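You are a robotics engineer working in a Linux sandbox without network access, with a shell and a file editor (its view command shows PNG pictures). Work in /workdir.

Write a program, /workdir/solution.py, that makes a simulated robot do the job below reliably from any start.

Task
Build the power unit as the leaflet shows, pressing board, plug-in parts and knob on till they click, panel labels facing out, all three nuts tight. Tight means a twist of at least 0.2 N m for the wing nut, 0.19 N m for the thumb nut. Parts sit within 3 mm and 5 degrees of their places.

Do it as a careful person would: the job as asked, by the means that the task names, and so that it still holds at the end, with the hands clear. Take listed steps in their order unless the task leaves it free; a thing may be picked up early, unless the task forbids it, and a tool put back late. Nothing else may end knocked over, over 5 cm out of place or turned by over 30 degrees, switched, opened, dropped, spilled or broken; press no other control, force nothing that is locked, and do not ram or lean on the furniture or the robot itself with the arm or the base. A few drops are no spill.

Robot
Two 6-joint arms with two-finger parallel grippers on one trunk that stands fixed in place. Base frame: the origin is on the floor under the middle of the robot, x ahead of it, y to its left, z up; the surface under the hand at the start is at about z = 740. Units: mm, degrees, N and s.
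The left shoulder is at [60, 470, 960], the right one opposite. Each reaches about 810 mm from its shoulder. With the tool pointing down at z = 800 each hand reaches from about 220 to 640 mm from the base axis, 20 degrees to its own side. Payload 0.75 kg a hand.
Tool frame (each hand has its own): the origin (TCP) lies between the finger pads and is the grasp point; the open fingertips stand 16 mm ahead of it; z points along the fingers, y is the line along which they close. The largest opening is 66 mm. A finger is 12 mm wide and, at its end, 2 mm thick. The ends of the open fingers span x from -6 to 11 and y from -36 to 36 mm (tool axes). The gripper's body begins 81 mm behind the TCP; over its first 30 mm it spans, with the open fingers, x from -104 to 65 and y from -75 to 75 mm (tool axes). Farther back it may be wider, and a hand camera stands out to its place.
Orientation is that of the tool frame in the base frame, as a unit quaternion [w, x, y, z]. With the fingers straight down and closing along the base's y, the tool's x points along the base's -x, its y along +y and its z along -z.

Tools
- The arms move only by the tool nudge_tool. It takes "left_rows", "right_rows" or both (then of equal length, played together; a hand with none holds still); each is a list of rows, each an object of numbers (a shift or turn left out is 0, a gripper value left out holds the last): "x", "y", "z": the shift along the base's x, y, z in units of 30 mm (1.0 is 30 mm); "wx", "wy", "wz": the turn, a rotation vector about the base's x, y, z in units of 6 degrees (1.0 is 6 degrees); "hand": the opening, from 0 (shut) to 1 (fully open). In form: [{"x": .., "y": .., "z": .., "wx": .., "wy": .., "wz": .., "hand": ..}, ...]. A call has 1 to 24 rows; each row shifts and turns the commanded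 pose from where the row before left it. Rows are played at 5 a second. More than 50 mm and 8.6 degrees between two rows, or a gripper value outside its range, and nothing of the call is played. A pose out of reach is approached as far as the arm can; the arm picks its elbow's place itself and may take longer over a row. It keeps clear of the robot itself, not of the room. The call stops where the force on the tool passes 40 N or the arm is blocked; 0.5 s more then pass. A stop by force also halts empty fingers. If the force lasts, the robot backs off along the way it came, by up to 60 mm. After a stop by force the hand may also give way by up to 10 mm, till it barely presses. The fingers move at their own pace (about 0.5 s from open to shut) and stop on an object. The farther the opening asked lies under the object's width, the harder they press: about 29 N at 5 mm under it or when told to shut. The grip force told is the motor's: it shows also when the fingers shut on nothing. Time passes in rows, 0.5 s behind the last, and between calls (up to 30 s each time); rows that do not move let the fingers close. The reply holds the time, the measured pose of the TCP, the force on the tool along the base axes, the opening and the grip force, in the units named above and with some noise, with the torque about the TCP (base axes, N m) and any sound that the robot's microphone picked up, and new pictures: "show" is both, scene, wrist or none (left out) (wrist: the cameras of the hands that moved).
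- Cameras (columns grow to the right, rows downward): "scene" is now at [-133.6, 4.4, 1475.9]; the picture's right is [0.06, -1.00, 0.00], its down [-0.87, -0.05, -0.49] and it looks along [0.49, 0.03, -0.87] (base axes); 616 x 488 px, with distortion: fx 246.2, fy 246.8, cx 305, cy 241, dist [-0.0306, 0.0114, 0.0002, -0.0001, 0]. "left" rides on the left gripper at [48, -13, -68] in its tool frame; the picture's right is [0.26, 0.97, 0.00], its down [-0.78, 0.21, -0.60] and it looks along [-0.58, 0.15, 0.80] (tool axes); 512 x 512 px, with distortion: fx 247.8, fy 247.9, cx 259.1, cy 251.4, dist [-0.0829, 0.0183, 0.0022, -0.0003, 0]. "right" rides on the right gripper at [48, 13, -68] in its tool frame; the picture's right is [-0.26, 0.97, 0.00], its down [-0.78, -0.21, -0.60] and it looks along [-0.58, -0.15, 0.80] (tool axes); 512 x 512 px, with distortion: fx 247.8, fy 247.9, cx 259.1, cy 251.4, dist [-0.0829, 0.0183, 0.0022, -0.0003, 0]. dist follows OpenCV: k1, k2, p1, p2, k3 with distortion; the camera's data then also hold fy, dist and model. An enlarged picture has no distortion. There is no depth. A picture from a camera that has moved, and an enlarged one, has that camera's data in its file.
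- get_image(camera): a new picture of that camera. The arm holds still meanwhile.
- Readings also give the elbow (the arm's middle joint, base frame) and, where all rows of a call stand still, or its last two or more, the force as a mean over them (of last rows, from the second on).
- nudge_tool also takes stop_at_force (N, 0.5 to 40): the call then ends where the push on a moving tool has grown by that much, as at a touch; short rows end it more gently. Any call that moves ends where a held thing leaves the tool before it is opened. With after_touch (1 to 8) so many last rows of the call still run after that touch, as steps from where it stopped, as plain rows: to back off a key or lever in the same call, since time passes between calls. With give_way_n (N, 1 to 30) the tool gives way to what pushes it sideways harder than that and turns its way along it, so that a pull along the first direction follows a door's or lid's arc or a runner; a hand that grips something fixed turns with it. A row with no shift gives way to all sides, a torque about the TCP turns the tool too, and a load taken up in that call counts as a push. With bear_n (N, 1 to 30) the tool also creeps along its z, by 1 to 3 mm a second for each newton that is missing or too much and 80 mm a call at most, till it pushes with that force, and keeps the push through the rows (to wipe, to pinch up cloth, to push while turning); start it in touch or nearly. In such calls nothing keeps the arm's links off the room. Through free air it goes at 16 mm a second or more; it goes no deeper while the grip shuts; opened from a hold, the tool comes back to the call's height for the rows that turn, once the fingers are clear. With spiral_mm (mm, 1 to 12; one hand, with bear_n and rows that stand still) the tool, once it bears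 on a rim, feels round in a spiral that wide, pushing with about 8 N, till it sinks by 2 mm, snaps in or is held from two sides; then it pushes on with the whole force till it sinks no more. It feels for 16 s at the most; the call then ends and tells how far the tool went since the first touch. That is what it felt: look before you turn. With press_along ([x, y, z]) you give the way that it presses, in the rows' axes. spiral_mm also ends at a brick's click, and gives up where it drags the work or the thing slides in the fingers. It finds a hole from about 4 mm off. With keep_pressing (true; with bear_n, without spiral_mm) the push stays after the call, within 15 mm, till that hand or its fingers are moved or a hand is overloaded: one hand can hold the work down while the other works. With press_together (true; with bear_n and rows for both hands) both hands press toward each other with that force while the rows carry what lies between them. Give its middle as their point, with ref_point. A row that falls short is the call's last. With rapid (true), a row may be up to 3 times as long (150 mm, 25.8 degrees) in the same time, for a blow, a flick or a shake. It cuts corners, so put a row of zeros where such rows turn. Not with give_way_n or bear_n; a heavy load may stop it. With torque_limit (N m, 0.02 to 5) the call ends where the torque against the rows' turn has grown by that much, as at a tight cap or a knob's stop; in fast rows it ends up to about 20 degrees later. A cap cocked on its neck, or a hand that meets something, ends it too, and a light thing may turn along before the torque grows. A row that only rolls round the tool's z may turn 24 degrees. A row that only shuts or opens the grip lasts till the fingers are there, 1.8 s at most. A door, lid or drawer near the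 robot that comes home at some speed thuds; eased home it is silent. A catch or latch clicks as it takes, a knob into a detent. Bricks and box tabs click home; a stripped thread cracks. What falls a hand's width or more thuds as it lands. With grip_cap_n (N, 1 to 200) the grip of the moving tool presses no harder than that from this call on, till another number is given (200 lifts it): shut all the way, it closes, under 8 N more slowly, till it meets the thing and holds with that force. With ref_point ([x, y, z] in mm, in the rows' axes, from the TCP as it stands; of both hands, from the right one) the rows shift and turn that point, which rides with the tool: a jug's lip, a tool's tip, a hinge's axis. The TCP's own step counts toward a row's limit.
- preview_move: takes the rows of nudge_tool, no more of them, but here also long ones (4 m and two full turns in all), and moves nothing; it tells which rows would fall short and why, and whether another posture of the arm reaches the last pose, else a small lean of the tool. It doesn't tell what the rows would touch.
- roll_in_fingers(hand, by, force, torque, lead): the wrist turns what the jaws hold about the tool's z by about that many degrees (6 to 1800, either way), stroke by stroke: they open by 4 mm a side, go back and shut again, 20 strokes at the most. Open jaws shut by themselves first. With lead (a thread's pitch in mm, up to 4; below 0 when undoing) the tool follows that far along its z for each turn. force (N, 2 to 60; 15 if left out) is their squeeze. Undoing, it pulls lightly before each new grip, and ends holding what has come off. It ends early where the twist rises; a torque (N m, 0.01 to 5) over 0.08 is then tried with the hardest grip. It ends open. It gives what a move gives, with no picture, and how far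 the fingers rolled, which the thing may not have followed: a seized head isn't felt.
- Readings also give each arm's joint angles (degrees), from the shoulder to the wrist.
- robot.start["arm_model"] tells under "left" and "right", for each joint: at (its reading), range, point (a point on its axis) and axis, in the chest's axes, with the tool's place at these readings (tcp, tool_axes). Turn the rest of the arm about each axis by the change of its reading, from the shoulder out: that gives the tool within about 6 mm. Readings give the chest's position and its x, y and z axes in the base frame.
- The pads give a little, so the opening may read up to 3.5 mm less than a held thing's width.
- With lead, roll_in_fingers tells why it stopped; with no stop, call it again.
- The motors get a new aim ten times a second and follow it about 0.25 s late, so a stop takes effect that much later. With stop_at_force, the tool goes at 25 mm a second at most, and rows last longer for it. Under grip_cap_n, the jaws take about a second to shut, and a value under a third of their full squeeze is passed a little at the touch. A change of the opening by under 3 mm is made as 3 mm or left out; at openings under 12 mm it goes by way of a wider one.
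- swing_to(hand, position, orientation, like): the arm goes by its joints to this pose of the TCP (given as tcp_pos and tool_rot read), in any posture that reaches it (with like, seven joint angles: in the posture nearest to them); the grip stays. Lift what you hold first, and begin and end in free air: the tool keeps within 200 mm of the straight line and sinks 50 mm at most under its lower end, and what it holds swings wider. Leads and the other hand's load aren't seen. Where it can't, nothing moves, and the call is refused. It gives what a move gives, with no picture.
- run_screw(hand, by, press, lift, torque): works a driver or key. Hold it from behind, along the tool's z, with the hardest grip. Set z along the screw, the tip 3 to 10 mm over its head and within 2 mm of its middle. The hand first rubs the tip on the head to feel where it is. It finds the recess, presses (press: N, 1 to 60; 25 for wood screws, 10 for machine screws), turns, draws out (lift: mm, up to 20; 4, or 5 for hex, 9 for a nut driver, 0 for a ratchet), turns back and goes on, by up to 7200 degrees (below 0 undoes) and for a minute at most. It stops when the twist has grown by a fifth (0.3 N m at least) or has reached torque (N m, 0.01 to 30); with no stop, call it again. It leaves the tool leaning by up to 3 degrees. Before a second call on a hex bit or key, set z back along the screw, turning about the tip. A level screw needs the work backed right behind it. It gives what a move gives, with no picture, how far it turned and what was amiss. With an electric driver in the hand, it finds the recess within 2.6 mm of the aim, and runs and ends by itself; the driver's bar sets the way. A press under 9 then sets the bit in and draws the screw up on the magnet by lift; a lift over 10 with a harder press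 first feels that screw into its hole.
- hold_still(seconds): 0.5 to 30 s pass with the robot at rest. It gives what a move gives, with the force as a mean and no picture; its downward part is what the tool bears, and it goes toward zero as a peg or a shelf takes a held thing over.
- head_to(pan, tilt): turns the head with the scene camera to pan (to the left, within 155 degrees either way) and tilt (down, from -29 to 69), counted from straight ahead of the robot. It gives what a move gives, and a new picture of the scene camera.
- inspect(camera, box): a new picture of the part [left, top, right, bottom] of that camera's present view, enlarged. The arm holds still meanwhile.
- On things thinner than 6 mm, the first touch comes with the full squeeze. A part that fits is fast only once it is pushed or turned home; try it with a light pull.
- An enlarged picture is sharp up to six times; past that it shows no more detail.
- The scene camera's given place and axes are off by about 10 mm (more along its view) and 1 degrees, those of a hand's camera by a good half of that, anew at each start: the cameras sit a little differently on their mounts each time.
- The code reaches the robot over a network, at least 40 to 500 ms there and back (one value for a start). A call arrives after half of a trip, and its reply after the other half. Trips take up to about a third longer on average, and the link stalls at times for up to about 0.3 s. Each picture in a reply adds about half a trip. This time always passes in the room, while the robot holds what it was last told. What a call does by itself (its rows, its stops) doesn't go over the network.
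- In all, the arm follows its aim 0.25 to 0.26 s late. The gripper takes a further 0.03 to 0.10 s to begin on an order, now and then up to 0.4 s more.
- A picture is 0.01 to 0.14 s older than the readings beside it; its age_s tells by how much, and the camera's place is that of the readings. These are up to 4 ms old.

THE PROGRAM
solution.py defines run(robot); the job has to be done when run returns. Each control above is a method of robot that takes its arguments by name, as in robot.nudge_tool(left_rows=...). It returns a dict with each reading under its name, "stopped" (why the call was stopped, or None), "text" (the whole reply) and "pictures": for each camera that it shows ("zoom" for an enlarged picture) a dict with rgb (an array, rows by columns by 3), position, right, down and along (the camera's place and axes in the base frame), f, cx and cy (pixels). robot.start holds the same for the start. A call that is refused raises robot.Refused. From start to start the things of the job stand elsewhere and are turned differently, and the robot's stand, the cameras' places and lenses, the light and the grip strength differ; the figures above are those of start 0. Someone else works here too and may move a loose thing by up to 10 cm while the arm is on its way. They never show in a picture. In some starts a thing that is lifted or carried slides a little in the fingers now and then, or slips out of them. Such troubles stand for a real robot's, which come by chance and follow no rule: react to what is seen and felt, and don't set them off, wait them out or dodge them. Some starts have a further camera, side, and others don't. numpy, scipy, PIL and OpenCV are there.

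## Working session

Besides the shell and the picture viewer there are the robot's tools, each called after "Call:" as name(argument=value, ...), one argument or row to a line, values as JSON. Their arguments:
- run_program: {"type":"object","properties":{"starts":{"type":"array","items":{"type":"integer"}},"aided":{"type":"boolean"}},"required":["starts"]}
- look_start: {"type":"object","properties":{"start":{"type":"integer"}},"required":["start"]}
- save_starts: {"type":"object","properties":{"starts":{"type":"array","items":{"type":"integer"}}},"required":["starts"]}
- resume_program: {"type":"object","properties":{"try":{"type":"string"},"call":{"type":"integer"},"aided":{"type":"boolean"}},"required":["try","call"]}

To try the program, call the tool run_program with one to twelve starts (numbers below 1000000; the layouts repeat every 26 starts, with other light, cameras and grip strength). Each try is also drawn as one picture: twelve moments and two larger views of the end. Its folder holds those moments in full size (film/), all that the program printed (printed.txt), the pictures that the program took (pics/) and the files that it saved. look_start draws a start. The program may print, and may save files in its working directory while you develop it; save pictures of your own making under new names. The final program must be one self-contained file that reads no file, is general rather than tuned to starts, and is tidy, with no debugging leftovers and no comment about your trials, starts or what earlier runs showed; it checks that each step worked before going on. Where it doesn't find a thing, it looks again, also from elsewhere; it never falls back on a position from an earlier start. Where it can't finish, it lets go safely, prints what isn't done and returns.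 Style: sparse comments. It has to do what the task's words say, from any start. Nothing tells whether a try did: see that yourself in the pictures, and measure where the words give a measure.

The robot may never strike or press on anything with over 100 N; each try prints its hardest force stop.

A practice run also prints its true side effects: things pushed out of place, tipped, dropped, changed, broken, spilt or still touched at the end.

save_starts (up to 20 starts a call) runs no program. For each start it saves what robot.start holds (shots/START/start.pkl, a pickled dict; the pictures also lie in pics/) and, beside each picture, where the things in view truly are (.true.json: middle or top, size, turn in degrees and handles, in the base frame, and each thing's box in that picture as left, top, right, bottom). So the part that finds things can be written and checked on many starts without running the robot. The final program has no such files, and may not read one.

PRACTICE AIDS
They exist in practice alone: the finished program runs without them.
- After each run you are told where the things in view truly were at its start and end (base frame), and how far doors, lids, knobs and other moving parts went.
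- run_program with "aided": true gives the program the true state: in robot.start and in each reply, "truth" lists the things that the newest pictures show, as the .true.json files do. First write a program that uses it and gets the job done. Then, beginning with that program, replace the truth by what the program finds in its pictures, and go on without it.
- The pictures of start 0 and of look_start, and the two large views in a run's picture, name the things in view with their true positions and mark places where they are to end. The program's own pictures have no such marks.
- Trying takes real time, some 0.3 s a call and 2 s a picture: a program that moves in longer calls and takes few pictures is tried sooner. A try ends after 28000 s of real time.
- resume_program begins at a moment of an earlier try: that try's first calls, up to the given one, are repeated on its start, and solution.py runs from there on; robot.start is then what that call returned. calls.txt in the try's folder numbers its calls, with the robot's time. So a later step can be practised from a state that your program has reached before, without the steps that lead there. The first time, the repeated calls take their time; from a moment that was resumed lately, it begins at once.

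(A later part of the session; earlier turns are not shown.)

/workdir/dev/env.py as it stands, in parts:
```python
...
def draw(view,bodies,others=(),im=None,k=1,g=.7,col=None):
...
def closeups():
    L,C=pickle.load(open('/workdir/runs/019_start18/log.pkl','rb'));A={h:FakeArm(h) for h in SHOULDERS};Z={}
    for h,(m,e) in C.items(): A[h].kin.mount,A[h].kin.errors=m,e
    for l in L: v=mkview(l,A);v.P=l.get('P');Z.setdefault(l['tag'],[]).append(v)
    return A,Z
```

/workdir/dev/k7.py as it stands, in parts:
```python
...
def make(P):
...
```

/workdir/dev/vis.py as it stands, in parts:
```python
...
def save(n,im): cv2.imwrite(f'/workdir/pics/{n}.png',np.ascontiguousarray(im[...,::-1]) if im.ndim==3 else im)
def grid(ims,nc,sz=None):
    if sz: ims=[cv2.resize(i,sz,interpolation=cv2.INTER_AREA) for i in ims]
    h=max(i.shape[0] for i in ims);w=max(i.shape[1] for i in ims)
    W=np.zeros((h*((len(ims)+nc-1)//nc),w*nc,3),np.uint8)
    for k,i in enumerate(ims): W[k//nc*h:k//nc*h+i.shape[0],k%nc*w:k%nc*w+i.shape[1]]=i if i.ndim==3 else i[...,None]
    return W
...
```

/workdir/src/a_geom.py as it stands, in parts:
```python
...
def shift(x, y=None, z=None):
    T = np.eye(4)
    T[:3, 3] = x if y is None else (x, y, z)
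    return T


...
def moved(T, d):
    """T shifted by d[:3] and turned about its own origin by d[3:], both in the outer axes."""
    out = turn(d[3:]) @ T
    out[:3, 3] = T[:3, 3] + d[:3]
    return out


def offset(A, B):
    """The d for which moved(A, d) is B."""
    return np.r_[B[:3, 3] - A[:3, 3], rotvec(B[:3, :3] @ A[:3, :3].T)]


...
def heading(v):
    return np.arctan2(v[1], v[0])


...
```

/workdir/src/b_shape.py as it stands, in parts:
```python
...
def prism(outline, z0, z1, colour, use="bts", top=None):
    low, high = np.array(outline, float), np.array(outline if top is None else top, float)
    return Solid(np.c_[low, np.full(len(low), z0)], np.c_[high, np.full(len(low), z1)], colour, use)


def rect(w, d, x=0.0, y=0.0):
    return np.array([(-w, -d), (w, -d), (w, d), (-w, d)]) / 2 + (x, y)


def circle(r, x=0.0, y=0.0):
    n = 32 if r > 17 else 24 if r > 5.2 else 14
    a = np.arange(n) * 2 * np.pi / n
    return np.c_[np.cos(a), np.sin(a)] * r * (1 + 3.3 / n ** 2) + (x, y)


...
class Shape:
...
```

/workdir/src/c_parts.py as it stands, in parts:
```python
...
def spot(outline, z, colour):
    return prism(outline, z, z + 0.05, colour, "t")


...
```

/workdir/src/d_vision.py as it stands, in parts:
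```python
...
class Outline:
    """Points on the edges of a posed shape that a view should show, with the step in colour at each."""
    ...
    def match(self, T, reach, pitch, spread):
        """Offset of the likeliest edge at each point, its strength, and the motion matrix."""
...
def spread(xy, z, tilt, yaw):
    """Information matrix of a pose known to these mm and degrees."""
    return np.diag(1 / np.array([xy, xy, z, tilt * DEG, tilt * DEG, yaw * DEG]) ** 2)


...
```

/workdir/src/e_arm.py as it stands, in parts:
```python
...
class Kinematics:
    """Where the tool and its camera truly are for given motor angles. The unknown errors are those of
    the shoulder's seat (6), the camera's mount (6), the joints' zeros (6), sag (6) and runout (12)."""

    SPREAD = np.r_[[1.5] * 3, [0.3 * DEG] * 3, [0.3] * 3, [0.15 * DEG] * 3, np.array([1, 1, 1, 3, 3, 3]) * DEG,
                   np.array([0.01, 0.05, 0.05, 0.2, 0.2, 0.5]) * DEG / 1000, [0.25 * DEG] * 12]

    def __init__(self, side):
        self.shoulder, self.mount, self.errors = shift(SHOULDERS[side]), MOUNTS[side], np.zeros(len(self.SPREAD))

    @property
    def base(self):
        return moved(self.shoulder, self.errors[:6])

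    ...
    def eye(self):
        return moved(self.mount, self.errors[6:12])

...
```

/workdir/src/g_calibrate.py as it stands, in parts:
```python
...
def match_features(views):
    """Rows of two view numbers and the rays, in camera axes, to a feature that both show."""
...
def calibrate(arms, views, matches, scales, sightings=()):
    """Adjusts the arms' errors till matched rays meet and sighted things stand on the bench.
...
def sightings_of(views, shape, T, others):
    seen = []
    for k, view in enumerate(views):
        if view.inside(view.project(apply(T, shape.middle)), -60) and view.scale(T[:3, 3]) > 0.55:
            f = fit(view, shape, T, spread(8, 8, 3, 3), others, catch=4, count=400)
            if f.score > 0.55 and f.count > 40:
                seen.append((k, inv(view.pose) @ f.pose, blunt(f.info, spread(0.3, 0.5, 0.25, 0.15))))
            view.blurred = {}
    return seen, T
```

```bash
cd /workdir; sed -i 's/    return seen, T$/    return seen, shift(*T[:2, 3], BENCH) @ rz(heading(T[:, 0]))/' src/g_calibrate.py; python3 dev/d2.py 18 5 12 20 4 9 24 1 | grep -v seat
```

```text
18 0.52 5
   lid 8 [-7.16  1.76] 0.1 [-0.03 -0.12] sd [0.22 0.34 0.98 0.17]
   board 10 [-3.89  1.41] 0.5 [0.17 0.01] sd [0.39 0.43 0.79 0.1 ]
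   chassis 12 [-5.41  1.47] -0.1 [0.07 0.22] sd [0.62 0.61 1.07 0.15]
5 0.46 4
   lid 10 [ 0.67 -2.18] 0.0 [-0.03  0.12] sd [0.13 0.27 0.34 0.08]
   board 11 [-1.56 -1.93] 0.4 [ 0.25 -0.05] sd [0.1  0.31 0.33 0.22]
   chassis 10 [-0.58 -2.1 ] -0.2 [-0.09 -0.19] sd [0.8  0.52 1.93 0.17]
12 0.51 4
   lid 9 [ 6.29 -4.55] 0.2 [-0.06 -0.  ] sd [0.19 0.19 0.65 0.07]
   board 12 [ 0.98 -5.61] 0.3 [ 0.06 -0.07] sd [0.57 0.39 1.19 0.11]
   chassis 15 [ 3.4  -6.46] -0.2 [ 0.04 -0.12] sd [0.49 0.72 0.89 0.15]
20 0.56 3
   lid 11 [-2.46  0.49] 0.1 [0.06 0.13] sd [0.13 0.18 0.33 0.12]
   board 11 [0.34 1.35] 0.3 [ 0.18 -0.13] sd [0.34 0.24 1.04 0.16]
   chassis 12 [-0.17  1.3 ] -0.2 [-0.08  0.09] sd [0.2  0.45 0.29 0.06]
4 0.51 4
   lid 11 [-3.83  4.54] -0.1 [ 0.16 -0.2 ] sd [0.24 0.48 0.87 0.11]
   board 13 [-2.8   3.13] 0.0 [ 0.16 -0.1 ] sd [0.53 0.38 0.76 0.11]
   chassis 8 [-2.7   3.83] 0.7 [0.18 0.32] sd [0.64 0.99 0.77 0.24]
9 0.43 3
   lid 11 [ 5.33 -2.01] 0.1 [0.04 0.06] sd [0.23 0.21 0.41 0.04]
   board 10 [-2.23 -4.52] 0.3 [ 0.08 -0.2 ] sd [0.35 0.4  0.54 0.19]
   chassis 11 [ 0.91 -3.82] -0.0 [-0.02  0.21] sd [0.58 0.72 0.67 0.07]
24 0.51 4
   lid 11 [ 1.55 -0.01] 0.2 [0.06 0.08] sd [0.12 0.11 0.4  0.05]
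   board 10 [3.53 0.09] 0.2 [0.14 0.04] sd [0.26 0.15 0.53 0.2 ]
   chassis 13 [2.82 0.32] -0.3 [-0.13  0.04] sd [0.4  0.32 0.73 0.2 ]
1 0.49 4
   lid 12 [ 1.87 -0.27] 0.1 [0.06 0.16] sd [0.29 0.42 0.51 0.07]
   board 11 [-1.35 -1.49] 0.1 [0.24 0.16] sd [0.31 0.46 0.44 0.09]
   chassis 12 [ 0.16 -0.9 ] -0.1 [-0.07  0.  ] sd [0.41 0.58 0.75 0.1 ]
[[[ 0.05  0.17 -0.63 -0.08  0.77 -0.05]
  [-0.1   0.29  0.48  0.34 -0.43 -0.  ]
  [-0.16 -0.21 -0.04  0.05  0.06  0.67]
  [ 0.   -0.09 -0.1   0.2  -0.27 -0.1 ]
  [-0.02 -0.05 -0.44  0.16 -0.12 -0.07]
  [ 0.01  0.25  0.25 -0.01  0.07 -0.08]]

 [[-0.04 -0.16  0.76 -0.14  1.38 -0.03]
  [ 0.02 -0.57 -0.05 -0.46 -0.19  0.12]
  [-0.11 -0.17 -0.16 -0.04  0.18 -0.51]
  [ 0.    0.1   0.03 -0.14  0.03 -0.18]
  [ 0.27 -0.05 -0.23 -0.05  0.13  0.  ]
  [-0.06 -0.22 -0.12  0.53  0.04  0.01]]]
[[0.1  0.91 0.78 0.58 0.75 0.25]
 [0.31 0.48 0.67 0.42 0.31 0.11]
 [0.83 0.23 0.28 0.84 0.38 0.81]
 [0.   0.18 0.22 0.44 0.46 0.29]
 [0.43 0.3  0.33 0.23 0.43 0.17]
 [0.35 0.35 0.31 0.32 0.25 0.15]]
```

```bash
cd /workdir; sed -i 's/SPREAD = np.r_\[\[1.5\] \* 3, \[0.3 \* DEG\] \* 3, \[0.3\] \* 3, \[0.15 \* DEG\] \* 3,/SPREAD = np.r_[[2.5] * 3, [0.4 * DEG] * 3, [0.5] * 3, [0.3 * DEG] * 3,/; s/np.array(\[0.01, 0.05, 0.05, 0.2, 0.2, 0.5\])/np.array([0.01, 0.08, 0.08, 0.2, 0.2, 0.5])/' src/e_arm.py
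cat > dev/d3.py <<'EOF'
exec(open('/workdir/dev/env.py').read())
A,Z=closeups();V=Z['survey'];out=pickle.load(open(f'dev/found18.pkl','rb'));M=match_features(V)
S=[sightings_of(V,SHAPES[n],T,[(SHAPES[m],X) for m,X in out if m!=n]) for n,T in out if n in('lid','board','chassis','seat')]
calibrate(A.values(),V,M,[.2,.15,.15,.15],S)
L,C=pickle.load(open('/workdir/runs/019_start18/log.pkl','rb'));pickle.dump((L,{h:(a.kin.mount,a.kin.errors) for h,a in A.items()}),open('/workdir/runs/019_start18/log.pkl','wb'))
EOF
python3 dev/d3.py
cat > dev/d4.py <<'EOF'
exec(open('/workdir/dev/env.py').read())
A,Z=closeups();out=pickle.load(open(f'dev/found18.pkl','rb'));ims=[]
def tune1(make,P,views,T,up=True,it=(9,6,4,3,2.5,2.5)):
    P=dict(P);P0=dict(P);free=list(P);n=len(free);D=np.zeros((len(views),6));T0=T
    for width in it:
        sh=make(**P);alt=[make(**{**P,k:P[k]+.01}) for k in free];N=n+6+6*len(views);H=np.zeros((N,N));g=np.zeros(N);sc=[]
        H[:n,:n]=np.eye(n)/2**2;g[:n]=[(P0[k]-P[k])/4 for k in free];pr=spread(10,.3,.3,10) if up else spread(10,2,2,10);H[n:n+6,n:n+6]=pr;g[n:n+6]=pr@offset(T,T0)
        for i,v in enumerate(views):
            s=slice(n+6+6*i,n+12+6*i);X=moved(T,D[i]);pr=spread(.4,.3,.15,.15);H[s,s]+=pr;g[s]-=pr@D[i];o=Outline(v,sh,X,v.hand,1200)
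            if len(o)<10: continue
            e,st,J=o.match(X,int(width+1),1,.7*width);B=np.zeros((len(e),N));B[:,s]=B[:,n:n+6]=J
            for j,a in enumerate(alt): B[:,j]=((((a.a-sh.a)[o.edge]*(1-o.along[:,None])+(a.b-sh.b)[o.edge]*o.along[:,None])/.01@X[:3,:3].T)*J[:,:3]).sum(1)
            w=o.weight*st/(1+(e/(.5*width))**2)**2*1.5/width**2;H+=(B*w[:,None]).T@B;g+=B.T@(w*e);sc.append(o.weight@(st/(1+(e/1.5)**4))/o.weight.sum())
        d=np.linalg.solve(H,g)
        for j,k in enumerate(free): P[k]+=d[j]
        T=moved(T,d[n:n+6]);D+=d[n+6:].reshape(-1,6)
    sd=np.sqrt(np.diag(np.linalg.inv(H)));print('  sc',np.array(sc),'z',(T[2,3]-740).round(2),'D',abs(D[:,:2]).max(1),', '.join(f'{k}={P[k]:.2f}'+('?' if sd[j]>.5 else '') for j,k in enumerate(free)))
    for i in range(len(views)): ims.append(cv2.resize(draw(views[i],[(make(**P),moved(T,D[i]))],views[i].hand),(300,300),interpolation=cv2.INTER_AREA))
    return T
def go(tag,name,make,up=True,**P):
    print(tag);vs=Z[tag];T=min([T for n,T in out if n==name],key=lambda T:norm(T[:3,3]-vs[0].P));mk=lambda **k:Shape(make(**k))
    if up: T=shift(*T[:2,3],740)@rz(heading(T[:,0]))
    T=fit(vs,mk(**P),T,spread(10,.3,.3,10),catch=4).pose;return tune1(mk,P,vs,T,up)
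if __name__=='__main__':
  go('seat','seat',lambda R,t,r,h,o:[rod(R,0,t,'white'),rod(r,t,h,'white'),spot(circle(o),h,'grey')],R=27,t=3,r=9.9,h=15,o=3.4)
  go('transformer','transformer',lambda R,R2,a,b,c,h,r,o:[rod(r,0,30-c,'copper','',r_top=R),rod(R,30-c,a,'copper','s'),rod(R2,a,b,'yellow'),rod(R,b,c,'copper','s'),rod(R,c,h,'copper',r_top=r),spot(circle(o),h,'black')],R=26.6,R2=27,a=7.5,b=22.5,c=26.6,h=29,r=24,o=11.6)
  for t in('thumb nut','thumb nut2'): go(t,'thumb nut',lambda r,h,o:[rod(r,0,h,'brass'),spot(circle(o),h,'ink')],r=12,h=13,o=3.3)
  go('knob','knob',lambda r,h:[rod(r,0,h,'orange')],r=12,h=18)
  go('disc','disc',lambda r,h,o:[rod(r,0,h,'black'),spot(circle(o),h,'ink')],r=23,h=9,o=3.4)
  def wn(r,h,o,a,b,c,d,t):
    w=prism([(6.3,1),(a,b),(a,c),(d,c),(6.3,h)],-t,t,'metal');return [rod(r,0,h,'metal'),spot(circle(o),h,'ink'),w.at(rx(90*DEG)),w.at(rz(np.pi)@rx(90*DEG))]
  go('wing nut','wing nut',wn,r=7.1,h=9,o=3.35,a=17,b=5.1,c=14,d=10.1,t=1.9)
  go('fan','fan',lambda a,b,h:[prism(rect(a,b),0,h,'black')],a=15,b=50,h=50)
  go('heat sink','heat sink',lambda a,b,h,t,z:[prism(rect(a,b),0,z,'black','bs')]+[prism(rect(t,b,x),z,h,'black','ts') for x in np.linspace(-1,1,9)*(a-t)/2],a=50,b=30,h=32,t=1.6,z=5)
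  save('c1',grid(ims[::2],6))
EOF
python3 dev/d4.py
```

```text
seat
  sc [0.72 0.89 0.78 0.78] z -0.72 D [0.18 0.09 0.16 0.12] R=26.98, t=3.18, r=9.81, h=15.15, o=3.39
transformer
  sc [0.77 0.62 0.73 0.72] z 0.76 D [0.18 0.58 0.09 0.38] R=26.14, R2=27.37, a=6.68, b=20.67, c=27.51, h=27.54, r=26.14, o=11.71
thumb nut
  sc [0.75 0.83 0.75 0.78] z 1.31 D [0.46 0.18 0.19 0.68] r=12.64, h=10.61, o=3.34
thumb nut2
  sc [0.9  0.74 0.77 0.85] z 2.16 D [0.31 0.55 0.15 0.33] r=12.66, h=10.47, o=3.36
knob
  sc [0.68 0.65 0.74 0.7 ] z -1.34 D [0.54 0.28 0.43 0.27] r=12.13, h=16.95
disc
  sc [0.66 0.76 0.68 0.75] z -1.0 D [0.35 0.22 0.34 0.23] r=22.98, h=9.03, o=3.51
wing nut
  sc [] z 0.0 D [0. 0. 0. 0.] r=7.10?, h=9.00?, o=3.35?, a=17.00?, b=5.10?, c=14.00?, d=10.10?, t=1.90?
fan
  sc [0.89 0.85 0.96 0.96] z 0.34 D [0.19 0.29 0.25 0.15] a=14.80, b=49.95, h=49.98
heat sink
  sc [0.96 0.96 0.96 0.91] z 0.26 D [0.25 0.35 0.59 0.69] a=50.12, b=30.03, h=31.59, t=1.60, z=5.00?
```

```bash
cd /workdir && wc -l src/*.py dev/*.py
```

```text
    92 src/a_geom.py
   121 src/b_shape.py
   163 src/c_parts.py
   213 src/d_vision.py
    98 src/e_arm.py
    97 src/f_motion.py
    97 src/g_calibrate.py
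   219 src/h_find.py
     9 dev/c1.py
    10 dev/c2.py
    25 dev/d1.py
    16 dev/d2.py
     5 dev/d3.py
    35 dev/d4.py
    76 dev/env.py
    39 dev/f1.py
    36 dev/f2.py
    17 dev/k1.py
     7 dev/k10.py
    27 dev/k11.py
    21 dev/k2.py
    27 dev/k3.py
    12 dev/k4.py
    11 dev/k5.py
    13 dev/k6.py
    28 dev/k7.py
    20 dev/k8.py
    37 dev/k9.py
    69 dev/kin0.py
     8 dev/l1.py
    18 dev/m1.py
    36 dev/m2.py
    43 dev/m3.py
    34 dev/m4.py
    14 dev/s1.py
    10 dev/s2.py
    24 dev/s3.py
     9 dev/s4.py
     6 dev/s5.py
     2 dev/show.py
    30 dev/t1.py
    10 dev/v1.py
     4 dev/v2.py
    10 dev/v3.py
    52 dev/v4.py
    10 dev/v5.py
    11 dev/v6.py
    26 dev/vis.py
  1997 total
```

```bash
cd /workdir && cat src/a_geom.py src/b_shape.py src/c_parts.py
```

```text
"""Builds the power unit of the leaflet, guided by the hand cameras. Units: mm, N, radians."""
import copy
import heapq
import os
from itertools import combinations, product

os.environ.setdefault("OPENBLAS_NUM_THREADS", "1")

import cv2
import numpy as np
from scipy.spatial import ConvexHull
from scipy.spatial.transform import Rotation

cv2.setNumThreads(1)

DEG = np.pi / 180
BENCH = 740.0
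UP = np.array([0.0, 0.0, 1.0])
norm = np.linalg.norm


# ---------------------------------------------------------------- poses (4 x 4 matrices)

def shift(x, y=None, z=None):
    T = np.eye(4)
    T[:3, 3] = x if y is None else (x, y, z)
    return T


def turn(vector):
    T = np.eye(4)
    T[:3, :3] = cv2.Rodrigues(np.array(vector, float))[0]
    return T


def rx(a):
    return turn((a, 0, 0))


def ry(a):
    return turn((0, a, 0))


def rz(a):
    return turn((0, 0, a))


def inv(T):
    out = np.eye(4)
    out[:3, :3] = T[:3, :3].T
    out[:3, 3] = -T[:3, 3] @ T[:3, :3]
    return out


def apply(T, points):
    return np.asarray(points, float) @ T[:3, :3].T + T[:3, 3]


def rotvec(T):
    return cv2.Rodrigues(np.ascontiguousarray(T[:3, :3]))[0].ravel()


def moved(T, d):
    """T shifted by d[:3] and turned about its own origin by d[3:], both in the outer axes."""
    out = turn(d[3:]) @ T
    out[:3, 3] = T[:3, 3] + d[:3]
    return out


def offset(A, B):
    """The d for which moved(A, d) is B."""
    return np.r_[B[:3, 3] - A[:3, 3], rotvec(B[:3, :3] @ A[:3, :3].T)]


def about(point, T):
    return shift(point) @ T @ shift(-np.asarray(point, float))


def heading(v):
    return np.arctan2(v[1], v[0])


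def wrap(a):
    return (a + np.pi) % (2 * np.pi) - np.pi


def unit(v):
    return v / (norm(v, axis=-1, keepdims=True) + 1e-12)


def skew(v):
    return np.array([[0, -v[2], v[1]], [v[2], 0, -v[0]], [-v[1], v[0], 0]])


# ---------------------------------------------------------------- shapes made of convex solids

PALETTE = dict(
    bench=(110, 140, 170), black=(42, 42, 44), white=(205, 203, 195), metal=(170, 170, 170),
    grey=(122, 124, 124), teal=(45, 110, 125), pcb=(40, 100, 50), cream=(200, 190, 165),
    pink=(210, 125, 145), yellow=(215, 180, 35), copper=(150, 75, 25), navy=(35, 52, 135),
    red=(220, 45, 35), green=(50, 160, 80), orange=(235, 120, 30), brass=(165, 135, 50),
    ink=(65, 65, 65), finger=(40, 40, 40), gold=(190, 150, 60))
COLOUR = {name: i for i, name in enumerate(PALETTE)}
OPPONENT = np.array([[0.4, 0.4, 0.2], [1.3, -1.3, 0], [0.65, 0.65, -1.3]], np.float32) / 255
LOOKS = np.array(list(PALETTE.values()), np.float32) @ OPPONENT.T


class Solid:
    """A convex solid between two polygons. Only its edges named in `use` are looked for:
    b(ottom), t(op), s(ide)."""

    def __init__(self, bottom, top, colour, use="bts"):
        self.bottom, self.top = np.array(bottom, float), np.array(top, float)
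        self.colour, self.use = colour, use

    def at(self, T):
        return Solid(apply(T, self.bottom), apply(T, self.top), self.colour, self.use)


def prism(outline, z0, z1, colour, use="bts", top=None):
    low, high = np.array(outline, float), np.array(outline if top is None else top, float)
    return Solid(np.c_[low, np.full(len(low), z0)], np.c_[high, np.full(len(low), z1)], colour, use)


def rect(w, d, x=0.0, y=0.0):
    return np.array([(-w, -d), (w, -d), (w, d), (-w, d)]) / 2 + (x, y)


def circle(r, x=0.0, y=0.0):
    n = 32 if r > 17 else 24 if r > 5.2 else 14
    a = np.arange(n) * 2 * np.pi / n
    return np.c_[np.cos(a), np.sin(a)] * r * (1 + 3.3 / n ** 2) + (x, y)


def keyed(w, d, cut):
    a, b = w / 2, d / 2
    return [(-a, -b), (a, -b), (a, b - cut), (a - cut, b), (-a, b)]


def block(x0, x1, y0, y1, z0, z1, colour, use="bts"):
    return prism([(x0, y0), (x1, y0), (x1, y1), (x0, y1)], z0, z1, colour, use)


class Shape:
    def __init__(self, solids):
        self.solids = solids
        planes, first, colours, edges, balls = [], [], [], [], []
        for s in solids:
            lo, hi, n, k = s.bottom, s.top, len(s.bottom), len(colours)
            lo2, hi2 = np.roll(lo, -1, 0), np.roll(hi, -1, 0)
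            normals = unit(np.vstack([np.cross(hi2 - lo, hi - lo2),
                                      np.cross(lo, lo2).sum(0), np.cross(hi, hi2).sum(0)]))
            through = np.vstack([(lo + lo2 + hi + hi2) / 4, lo.mean(0), hi.mean(0)])
            middle = through[-2:].mean(0)
            normals *= np.sign(((through - middle) * normals).sum(1))[:, None]
            planes.append(np.c_[normals, -(normals * through).sum(1)])
            first.append(k)
            colours += [COLOUR[s.colour]] * (n + 2)
            balls.append(np.r_[middle, norm(np.vstack([lo, hi]) - middle, axis=1).max()])
            for i in range(n):
                if "b" in s.use:
                    edges.append((*lo[i], *lo2[i], k + i, k + n, 0))
                if "t" in s.use:
                    edges.append((*hi[i], *hi2[i], k + i, k + n + 1, 0))
                if "s" in s.use:
                    edges.append((*lo[i], *hi[i], k + i, k + (i - 1) % n, n > 10))
        self.planes = np.vstack(planes)
        self.first = np.r_[first, len(colours)]
        self.colours, self.balls = np.array(colours), np.array(balls)
        edges = np.array(edges).reshape(-1, 9)
        self.a, self.b = edges[:, :3], edges[:, 3:6]
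        self.faces, self.smooth = edges[:, 6:8].astype(int), edges[:, 8] > 0
        self.corners = np.vstack([np.vstack([s.bottom, s.top]) for s in solids])
        self.low, self.high = self.corners.min(0), self.corners.max(0)
        self.middle = (self.low + self.high) / 2
        self.radius = norm(self.corners - self.middle, axis=1).max()

    def cast(self, origin, rays):
        """Distance along each unit ray to the shape, and the face that it meets."""
        depth, face = np.full(len(rays), np.inf), np.zeros(len(rays), int)
        to = self.balls[:, :3] - origin
        near = (to * to).sum(1)[:, None] - (to @ rays.T) ** 2 < self.balls[:, 3:] ** 2
        height = self.planes[:, :3] @ origin + self.planes[:, 3]
        for s in np.flatnonzero(near.any(1)):
            i, own = np.flatnonzero(near[s]), slice(self.first[s], self.first[s + 1])
            slope = rays[i] @ self.planes[own, :3].T + 1e-12
            t = -height[own] / slope
            entering = np.where(slope < 0, t, -np.inf)
            enter = entering.max(1)
            hit = (enter < np.where(slope > 0, t, np.inf).min(1)) & (enter > 0) & (enter < depth[i])
            depth[i[hit]], face[i[hit]] = enter[hit], entering[hit].argmax(1) + own.start
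        return depth, face

    def distance(self, points):
        """A lower bound of each point's distance from the shape; negative inside."""
        height = points @ self.planes[:, :3].T + self.planes[:, 3]
        return np.maximum.reduceat(height, self.first[:-1], axis=1).min(1)


def cast(bodies, origin, rays):
    """Depth, colour, normal and body index where the rays meet the (shape, pose) bodies."""
    depth, colour = np.full(len(rays), np.inf), np.zeros(len(rays), int)
    normal, who = np.tile(UP, (len(rays), 1)), np.full(len(rays), -1)
    for k, (shape, T) in enumerate(bodies):
        to = apply(T, shape.middle) - origin
        i = np.flatnonzero(to @ to - (rays @ to) ** 2 < shape.radius ** 2)
        if len(i):
            d, face = shape.cast(apply(inv(T), origin), rays[i] @ T[:3, :3])
            hit = d < depth[i]
            i, face = i[hit], face[hit]
            depth[i], colour[i], who[i] = d[hit], shape.colours[face], k
            normal[i] = shape.planes[face, :3] @ T[:3, :3].T
    return depth, colour, normal, who


# ---------------------------------------------------------------- the parts
# Each stands on z = 0 as it sits in the unit: x along the unit, -y its front, keyed corner at +x +y.

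def rod(r, z0, z1, colour, use="bts", x=0.0, y=0.0, r_top=None):
    outline = circle(r)
    return prism(outline + (x, y), z0, z1, colour, use, outline * (r_top or r) / r + (x, y))


def spot(outline, z, colour):
    return prism(outline, z, z + 0.05, colour, "t")


def socket(x, y, w, d, z0, z1, colour, cut=0.0):
    a, b = w / 2 + 0.45, d / 2 + 0.45
    section = [(0, z0), (2.55, z0), (2.55, z1), (1.2, z1), (0, z1 - 1.2)]
    mitres = [[(s * (a + out), t * (b + out), z) for out, z in section]
              for s, t in ((1, 1), (-1, 1), (-1, -1), (1, -1))]
    walls = [Solid(mitres[i - 1], mitres[i], colour, "s") for i in range(4)]
    if cut:
        walls.append(prism([(a, b), (a - cut, b), (a, b - cut)], z0, z1 - 1.2, colour))
    return [s.at(shift(x, y, 0)) for s in walls]


def plug(w, d, cut, colour):
    tabs = [block(s * (w / 2 + 0.05), s * (w / 2 - 8), -2, 2, -0.05, 3, "metal") for s in (-1, 1)]
    return [prism(keyed(w, d, cut), 0, 7, colour), *tabs]


def chassis_solids():
    side = [block(120, 132, -73.5, 73.5, 0, 67.9, "teal"), block(125, 132, -82, 82, 0, 67.9, "teal"),
            block(120, 125, 76.5, 82, 0, 67.9, "teal", "bs"), block(120, 125, -82, -76.5, 0, 67.9, "teal", "bs"),
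            rod(3, 68, 81.5, "white", "bs", 126), rod(3, 81.5, 83, "white", "ts", 126, 0, 2)]
    posts = [(-28, 56), (-28, -56), (108, 56), (40, 0), (24, 57), (108, -57)]
    return [block(-124, 124, -81.8, 81.8, 0, 6, "grey"), block(38.3, 101.6, -109.8, -81, 0, 6, "grey"),
            *side, *[s.at(rz(np.pi)) for s in side],
            rod(3, 6, 44, "metal", "", -80, 34), rod(3, 44, 57.5, "metal", "s", -80, 34),
            rod(3, 57.5, 59, "metal", "ts", -80, 34, 2),
            *[rod(4.5, 6, 10.85, "white", "bts", x, y) for x, y in posts],
            *[rod(2.6, 11, 20, "white", "", x, y, 1.5) for x, y in posts[4:]],
            *socket(-80, -40, 15, 50, 6, 22, "black"), *socket(70, -98, 40, 14, 6, 12, "green", 4)]


def board_solids():
    coil = np.array([(-5, -11), (5, -11), (7, -9), (7, 9), (5, 11), (-5, 11), (-7, 9), (-7, -9)])
    solids = [prism(rect(150, 124), 0, 2, "pcb"), spot(rect(44, 24, 34, 40), 2.2, "pink"),
              prism(rect(22, 12, -4.7, 2), 2, 24, "black"), prism(coil + (-4.7, 2), 4, 19.3, "yellow"),
              *socket(-50, 40, 26, 26, 2, 8, "cream", 5), *socket(-50, 2, 26, 26, 2, 8, "cream", 5),
              *socket(-48, -38, 32, 28, 2, 8, "cream", 5), *socket(-6, -42, 22, 30, 2, 8, "cream", 5),
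              *socket(34, 40, 50, 30, 2, 8, "cream")]
    for y in (-8, -40):
        for s in (-1, 1):
            solids += [prism(rect(9, 14, 43 + s * 19.5, y), 2, 7, "metal", "t"),
                       prism(rect(2.4, 12, 43 + s * 27.2, y), 2, 14.6, "cream"),
                       *[prism(rect(9, 1.6, 43 + s * 19.5, y + t * 7.6), 2, 21, "metal", "",
                               rect(9, 1.6, 43 + s * 19.5, y + t * 9.4)) for t in (-1, 1)]]
    return solids


def lid_solids():
    return [prism(rect(268, 164), 0, 2, "white"),
            *[spot(rect(3.3, 36, x, 50), 2.1, "ink") for x in range(-100, 101, 10)],
            *[spot(circle(3.7, x), 2, "metal") for x in (-126, 126)],
            block(-51, 51, -5.5, 5.5, 19.5, 24.5, "black"),
            *[prism(rect(11, 11, x), 2, 19.5, "black") for x in (-45, 45)],
            rod(7, 2, 4, "metal", "", 70, -48), rod(3, 4, 16, "metal", "", 70, -48)]


def capacitor_solids():
    return [*plug(26, 26, 5, "black"), rod(11.7, 7, 42, "navy", "bs"), rod(11.7, 42, 43, "navy", r_top=10.7),
            spot(circle(9.4), 43.2, "metal"), block(-3.1, 3.1, 10, 12, 7, 41.5, "white")]


def relay_solids():
    return [*plug(22, 30, 5, "black"), prism(rect(19.9, 27.8), 7, 31.3, "red", "bs"),
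            prism(rect(19.9, 27.8), 31.3, 32.3, "red", top=rect(18, 26))]


def terminal_solids():
    places = (-15, -5, 5, 15)
    return [*plug(40, 14, 4, "green"), prism(rect(39.8, 13.7), 7.6, 23.2, "green", "bs"),
            prism(rect(39.8, 13.7), 23.2, 24.2, "green", top=rect(38, 12)),
            *[spot(circle(2.7, x), 24.5, "white") for x in places],
            *[spot(rect(6, 6.5, x, 14.5), 6.9, "ink").at(rx(90 * DEG)) for x in places]]


def wing_nut_solids():
    wing = prism([(6.3, 1), (17, 5.1), (17, 14), (10.1, 14), (6.3, 9)], -1.9, 1.9, "metal")
    return [rod(7.1, 0, 9, "metal"), spot(circle(3.35), 9, "grey"),
            wing.at(rx(90 * DEG)), wing.at(rz(np.pi) @ rx(90 * DEG))]


def fuse_solids():
    along_z = [rod(7, -15.6, 15.6, "white", "s"), rod(7.15, 15.6, 25.5, "metal"), rod(7.15, -25.5, -15.6, "metal")]
    return [s.at(shift(0, 0, 7.1) @ ry(90 * DEG)) for s in along_z]


def panel_solids(colour, prints):
    plate = prism([(-121, 0), (121, 0), (124, 3), (124, 61), (-124, 61), (-124, 3)], -1, 1, colour)
    return [s.at(rx(90 * DEG)) for s in (plate, *prints)]


def stand_solids(length, width, x, y, gap, clip, height):
    return [prism(rect(length, width), 0, 4, "black"),
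            *[prism(rect(clip, 3, i * x, j * y + k * gap), 4, height, "black", "")
              for i, j, k in product((-1, 1), repeat=3)]]


LEAFLET_LEAN = 60 * DEG
SHAPES = {name: Shape(solids) for name, solids in {
    "chassis": chassis_solids(),
    "board": board_solids(),
    "lid": lid_solids(),
    "seat": [rod(27, 0, 3, "white"), rod(9.9, 3, 15, "white"), spot(circle(3.4), 15, "grey")],
    "transformer": [rod(24, 0, 3, "copper", "", r_top=26.6), rod(26.6, 3, 7.5, "copper", "s"),
                    rod(27, 7.5, 22.5, "yellow"), rod(26.6, 22.5, 26.6, "copper", "s"),
                    rod(26.6, 26.6, 28.4, "copper", r_top=24), spot(circle(11.6), 28.4, "black")],
    "disc": [rod(23, 0, 9, "black"), spot(circle(3.4), 9, "ink")],
    "wing nut": wing_nut_solids(),
    "choke": [*plug(32, 28, 5, "black"), rod(12.6, 7, 20.5, "yellow"), spot(circle(5.7), 20.5, "copper")],
    "capacitor": capacitor_solids(),
    "heat sink": [prism(rect(50, 30), 0, 32, "black")],
    "relay": relay_solids(),
    "fuse": fuse_solids(),
    "terminal block": terminal_solids(),
    "fan": [prism(rect(15, 50), 0, 50, "black"), spot(rect(8, 16, -25), 7.5, "white").at(ry(90 * DEG))],
    "front panel": panel_solids("white", [spot(rect(84, 28, -56, 33), 1.2, "black")]),
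    "rear panel": panel_solids("black", [prism(rect(50, 24, 70, 32), -1.1, -1, "white", "b"),
                                         *[prism(rect(3.5, 38, x, 32), -1.1, 1.1, "grey", "")
                                           for x in range(-104, -47, 8)]]),
    "knob": [rod(12, 0, 17, "orange", "bs"), rod(12, 17, 18, "orange", r_top=11)],
    "thumb nut": [rod(12, 0, 13, "brass"), spot(circle(3.3), 13, "black")],
    "rack": stand_solids(230, 66, 84, 20, 4.5, 20, 18),
    "fuse holder": stand_solids(84, 70, 19.5, 18, 9, 9, 17),
    "leaflet": [block(0, 350, -215, 215, -3, 0, "white").at(ry(-LEAFLET_LEAN))],
}.items()}


def finger_solids(side):
    """A finger in tool axes when shut: a triangular frame whose tip alone touches a held thing."""
    def slab(outline, use, thick=1.65, taper=0.377):
        x, z = np.array(outline, float).T
        return Solid(np.c_[x, side * (0.04 + 0.101 * (TIP - z)), z],
                     np.c_[x, side * (thick + taper * (TIP - z)), z], "finger", use)

    def rail(x, slope):
        return lambda z: (x + slope * (TIP - z), z)

    A, a, b, B = rail(-1.28, -0.364), rail(8.02, -0.35), rail(-0.55, 0.18), rail(8.68, 0.218)
    return [slab([A(TIP), B(TIP), B(-0.2), A(-0.2)], "bts"),
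            slab([A(-0.2), a(-0.2), a(-26), A(-26)], "bt"), slab([b(-0.2), B(-0.2), B(-26), b(-26)], "bt"),
            slab([A(-26), a(-26), a(-52), A(-52)], "b"), slab([b(-26), B(-26), B(-38), b(-40)], ""),
            slab([b(-40), B(-36), (29, -46), (30.5, -54), (21, -59), (20, -49)], "", 9, 0.28),
            slab([A(-52), (21, -55), (21, -75), (-24, -75)], "", 21, 0.1)]


TIP = 16.0
FINGERS = {side: Shape(finger_solids(side)) for side in (-1, 1)}


def finger_bodies(tool, width):
    return [(shape, tool @ shift(0, side * width / 2, 0)) for side, shape in FINGERS.items()]
```

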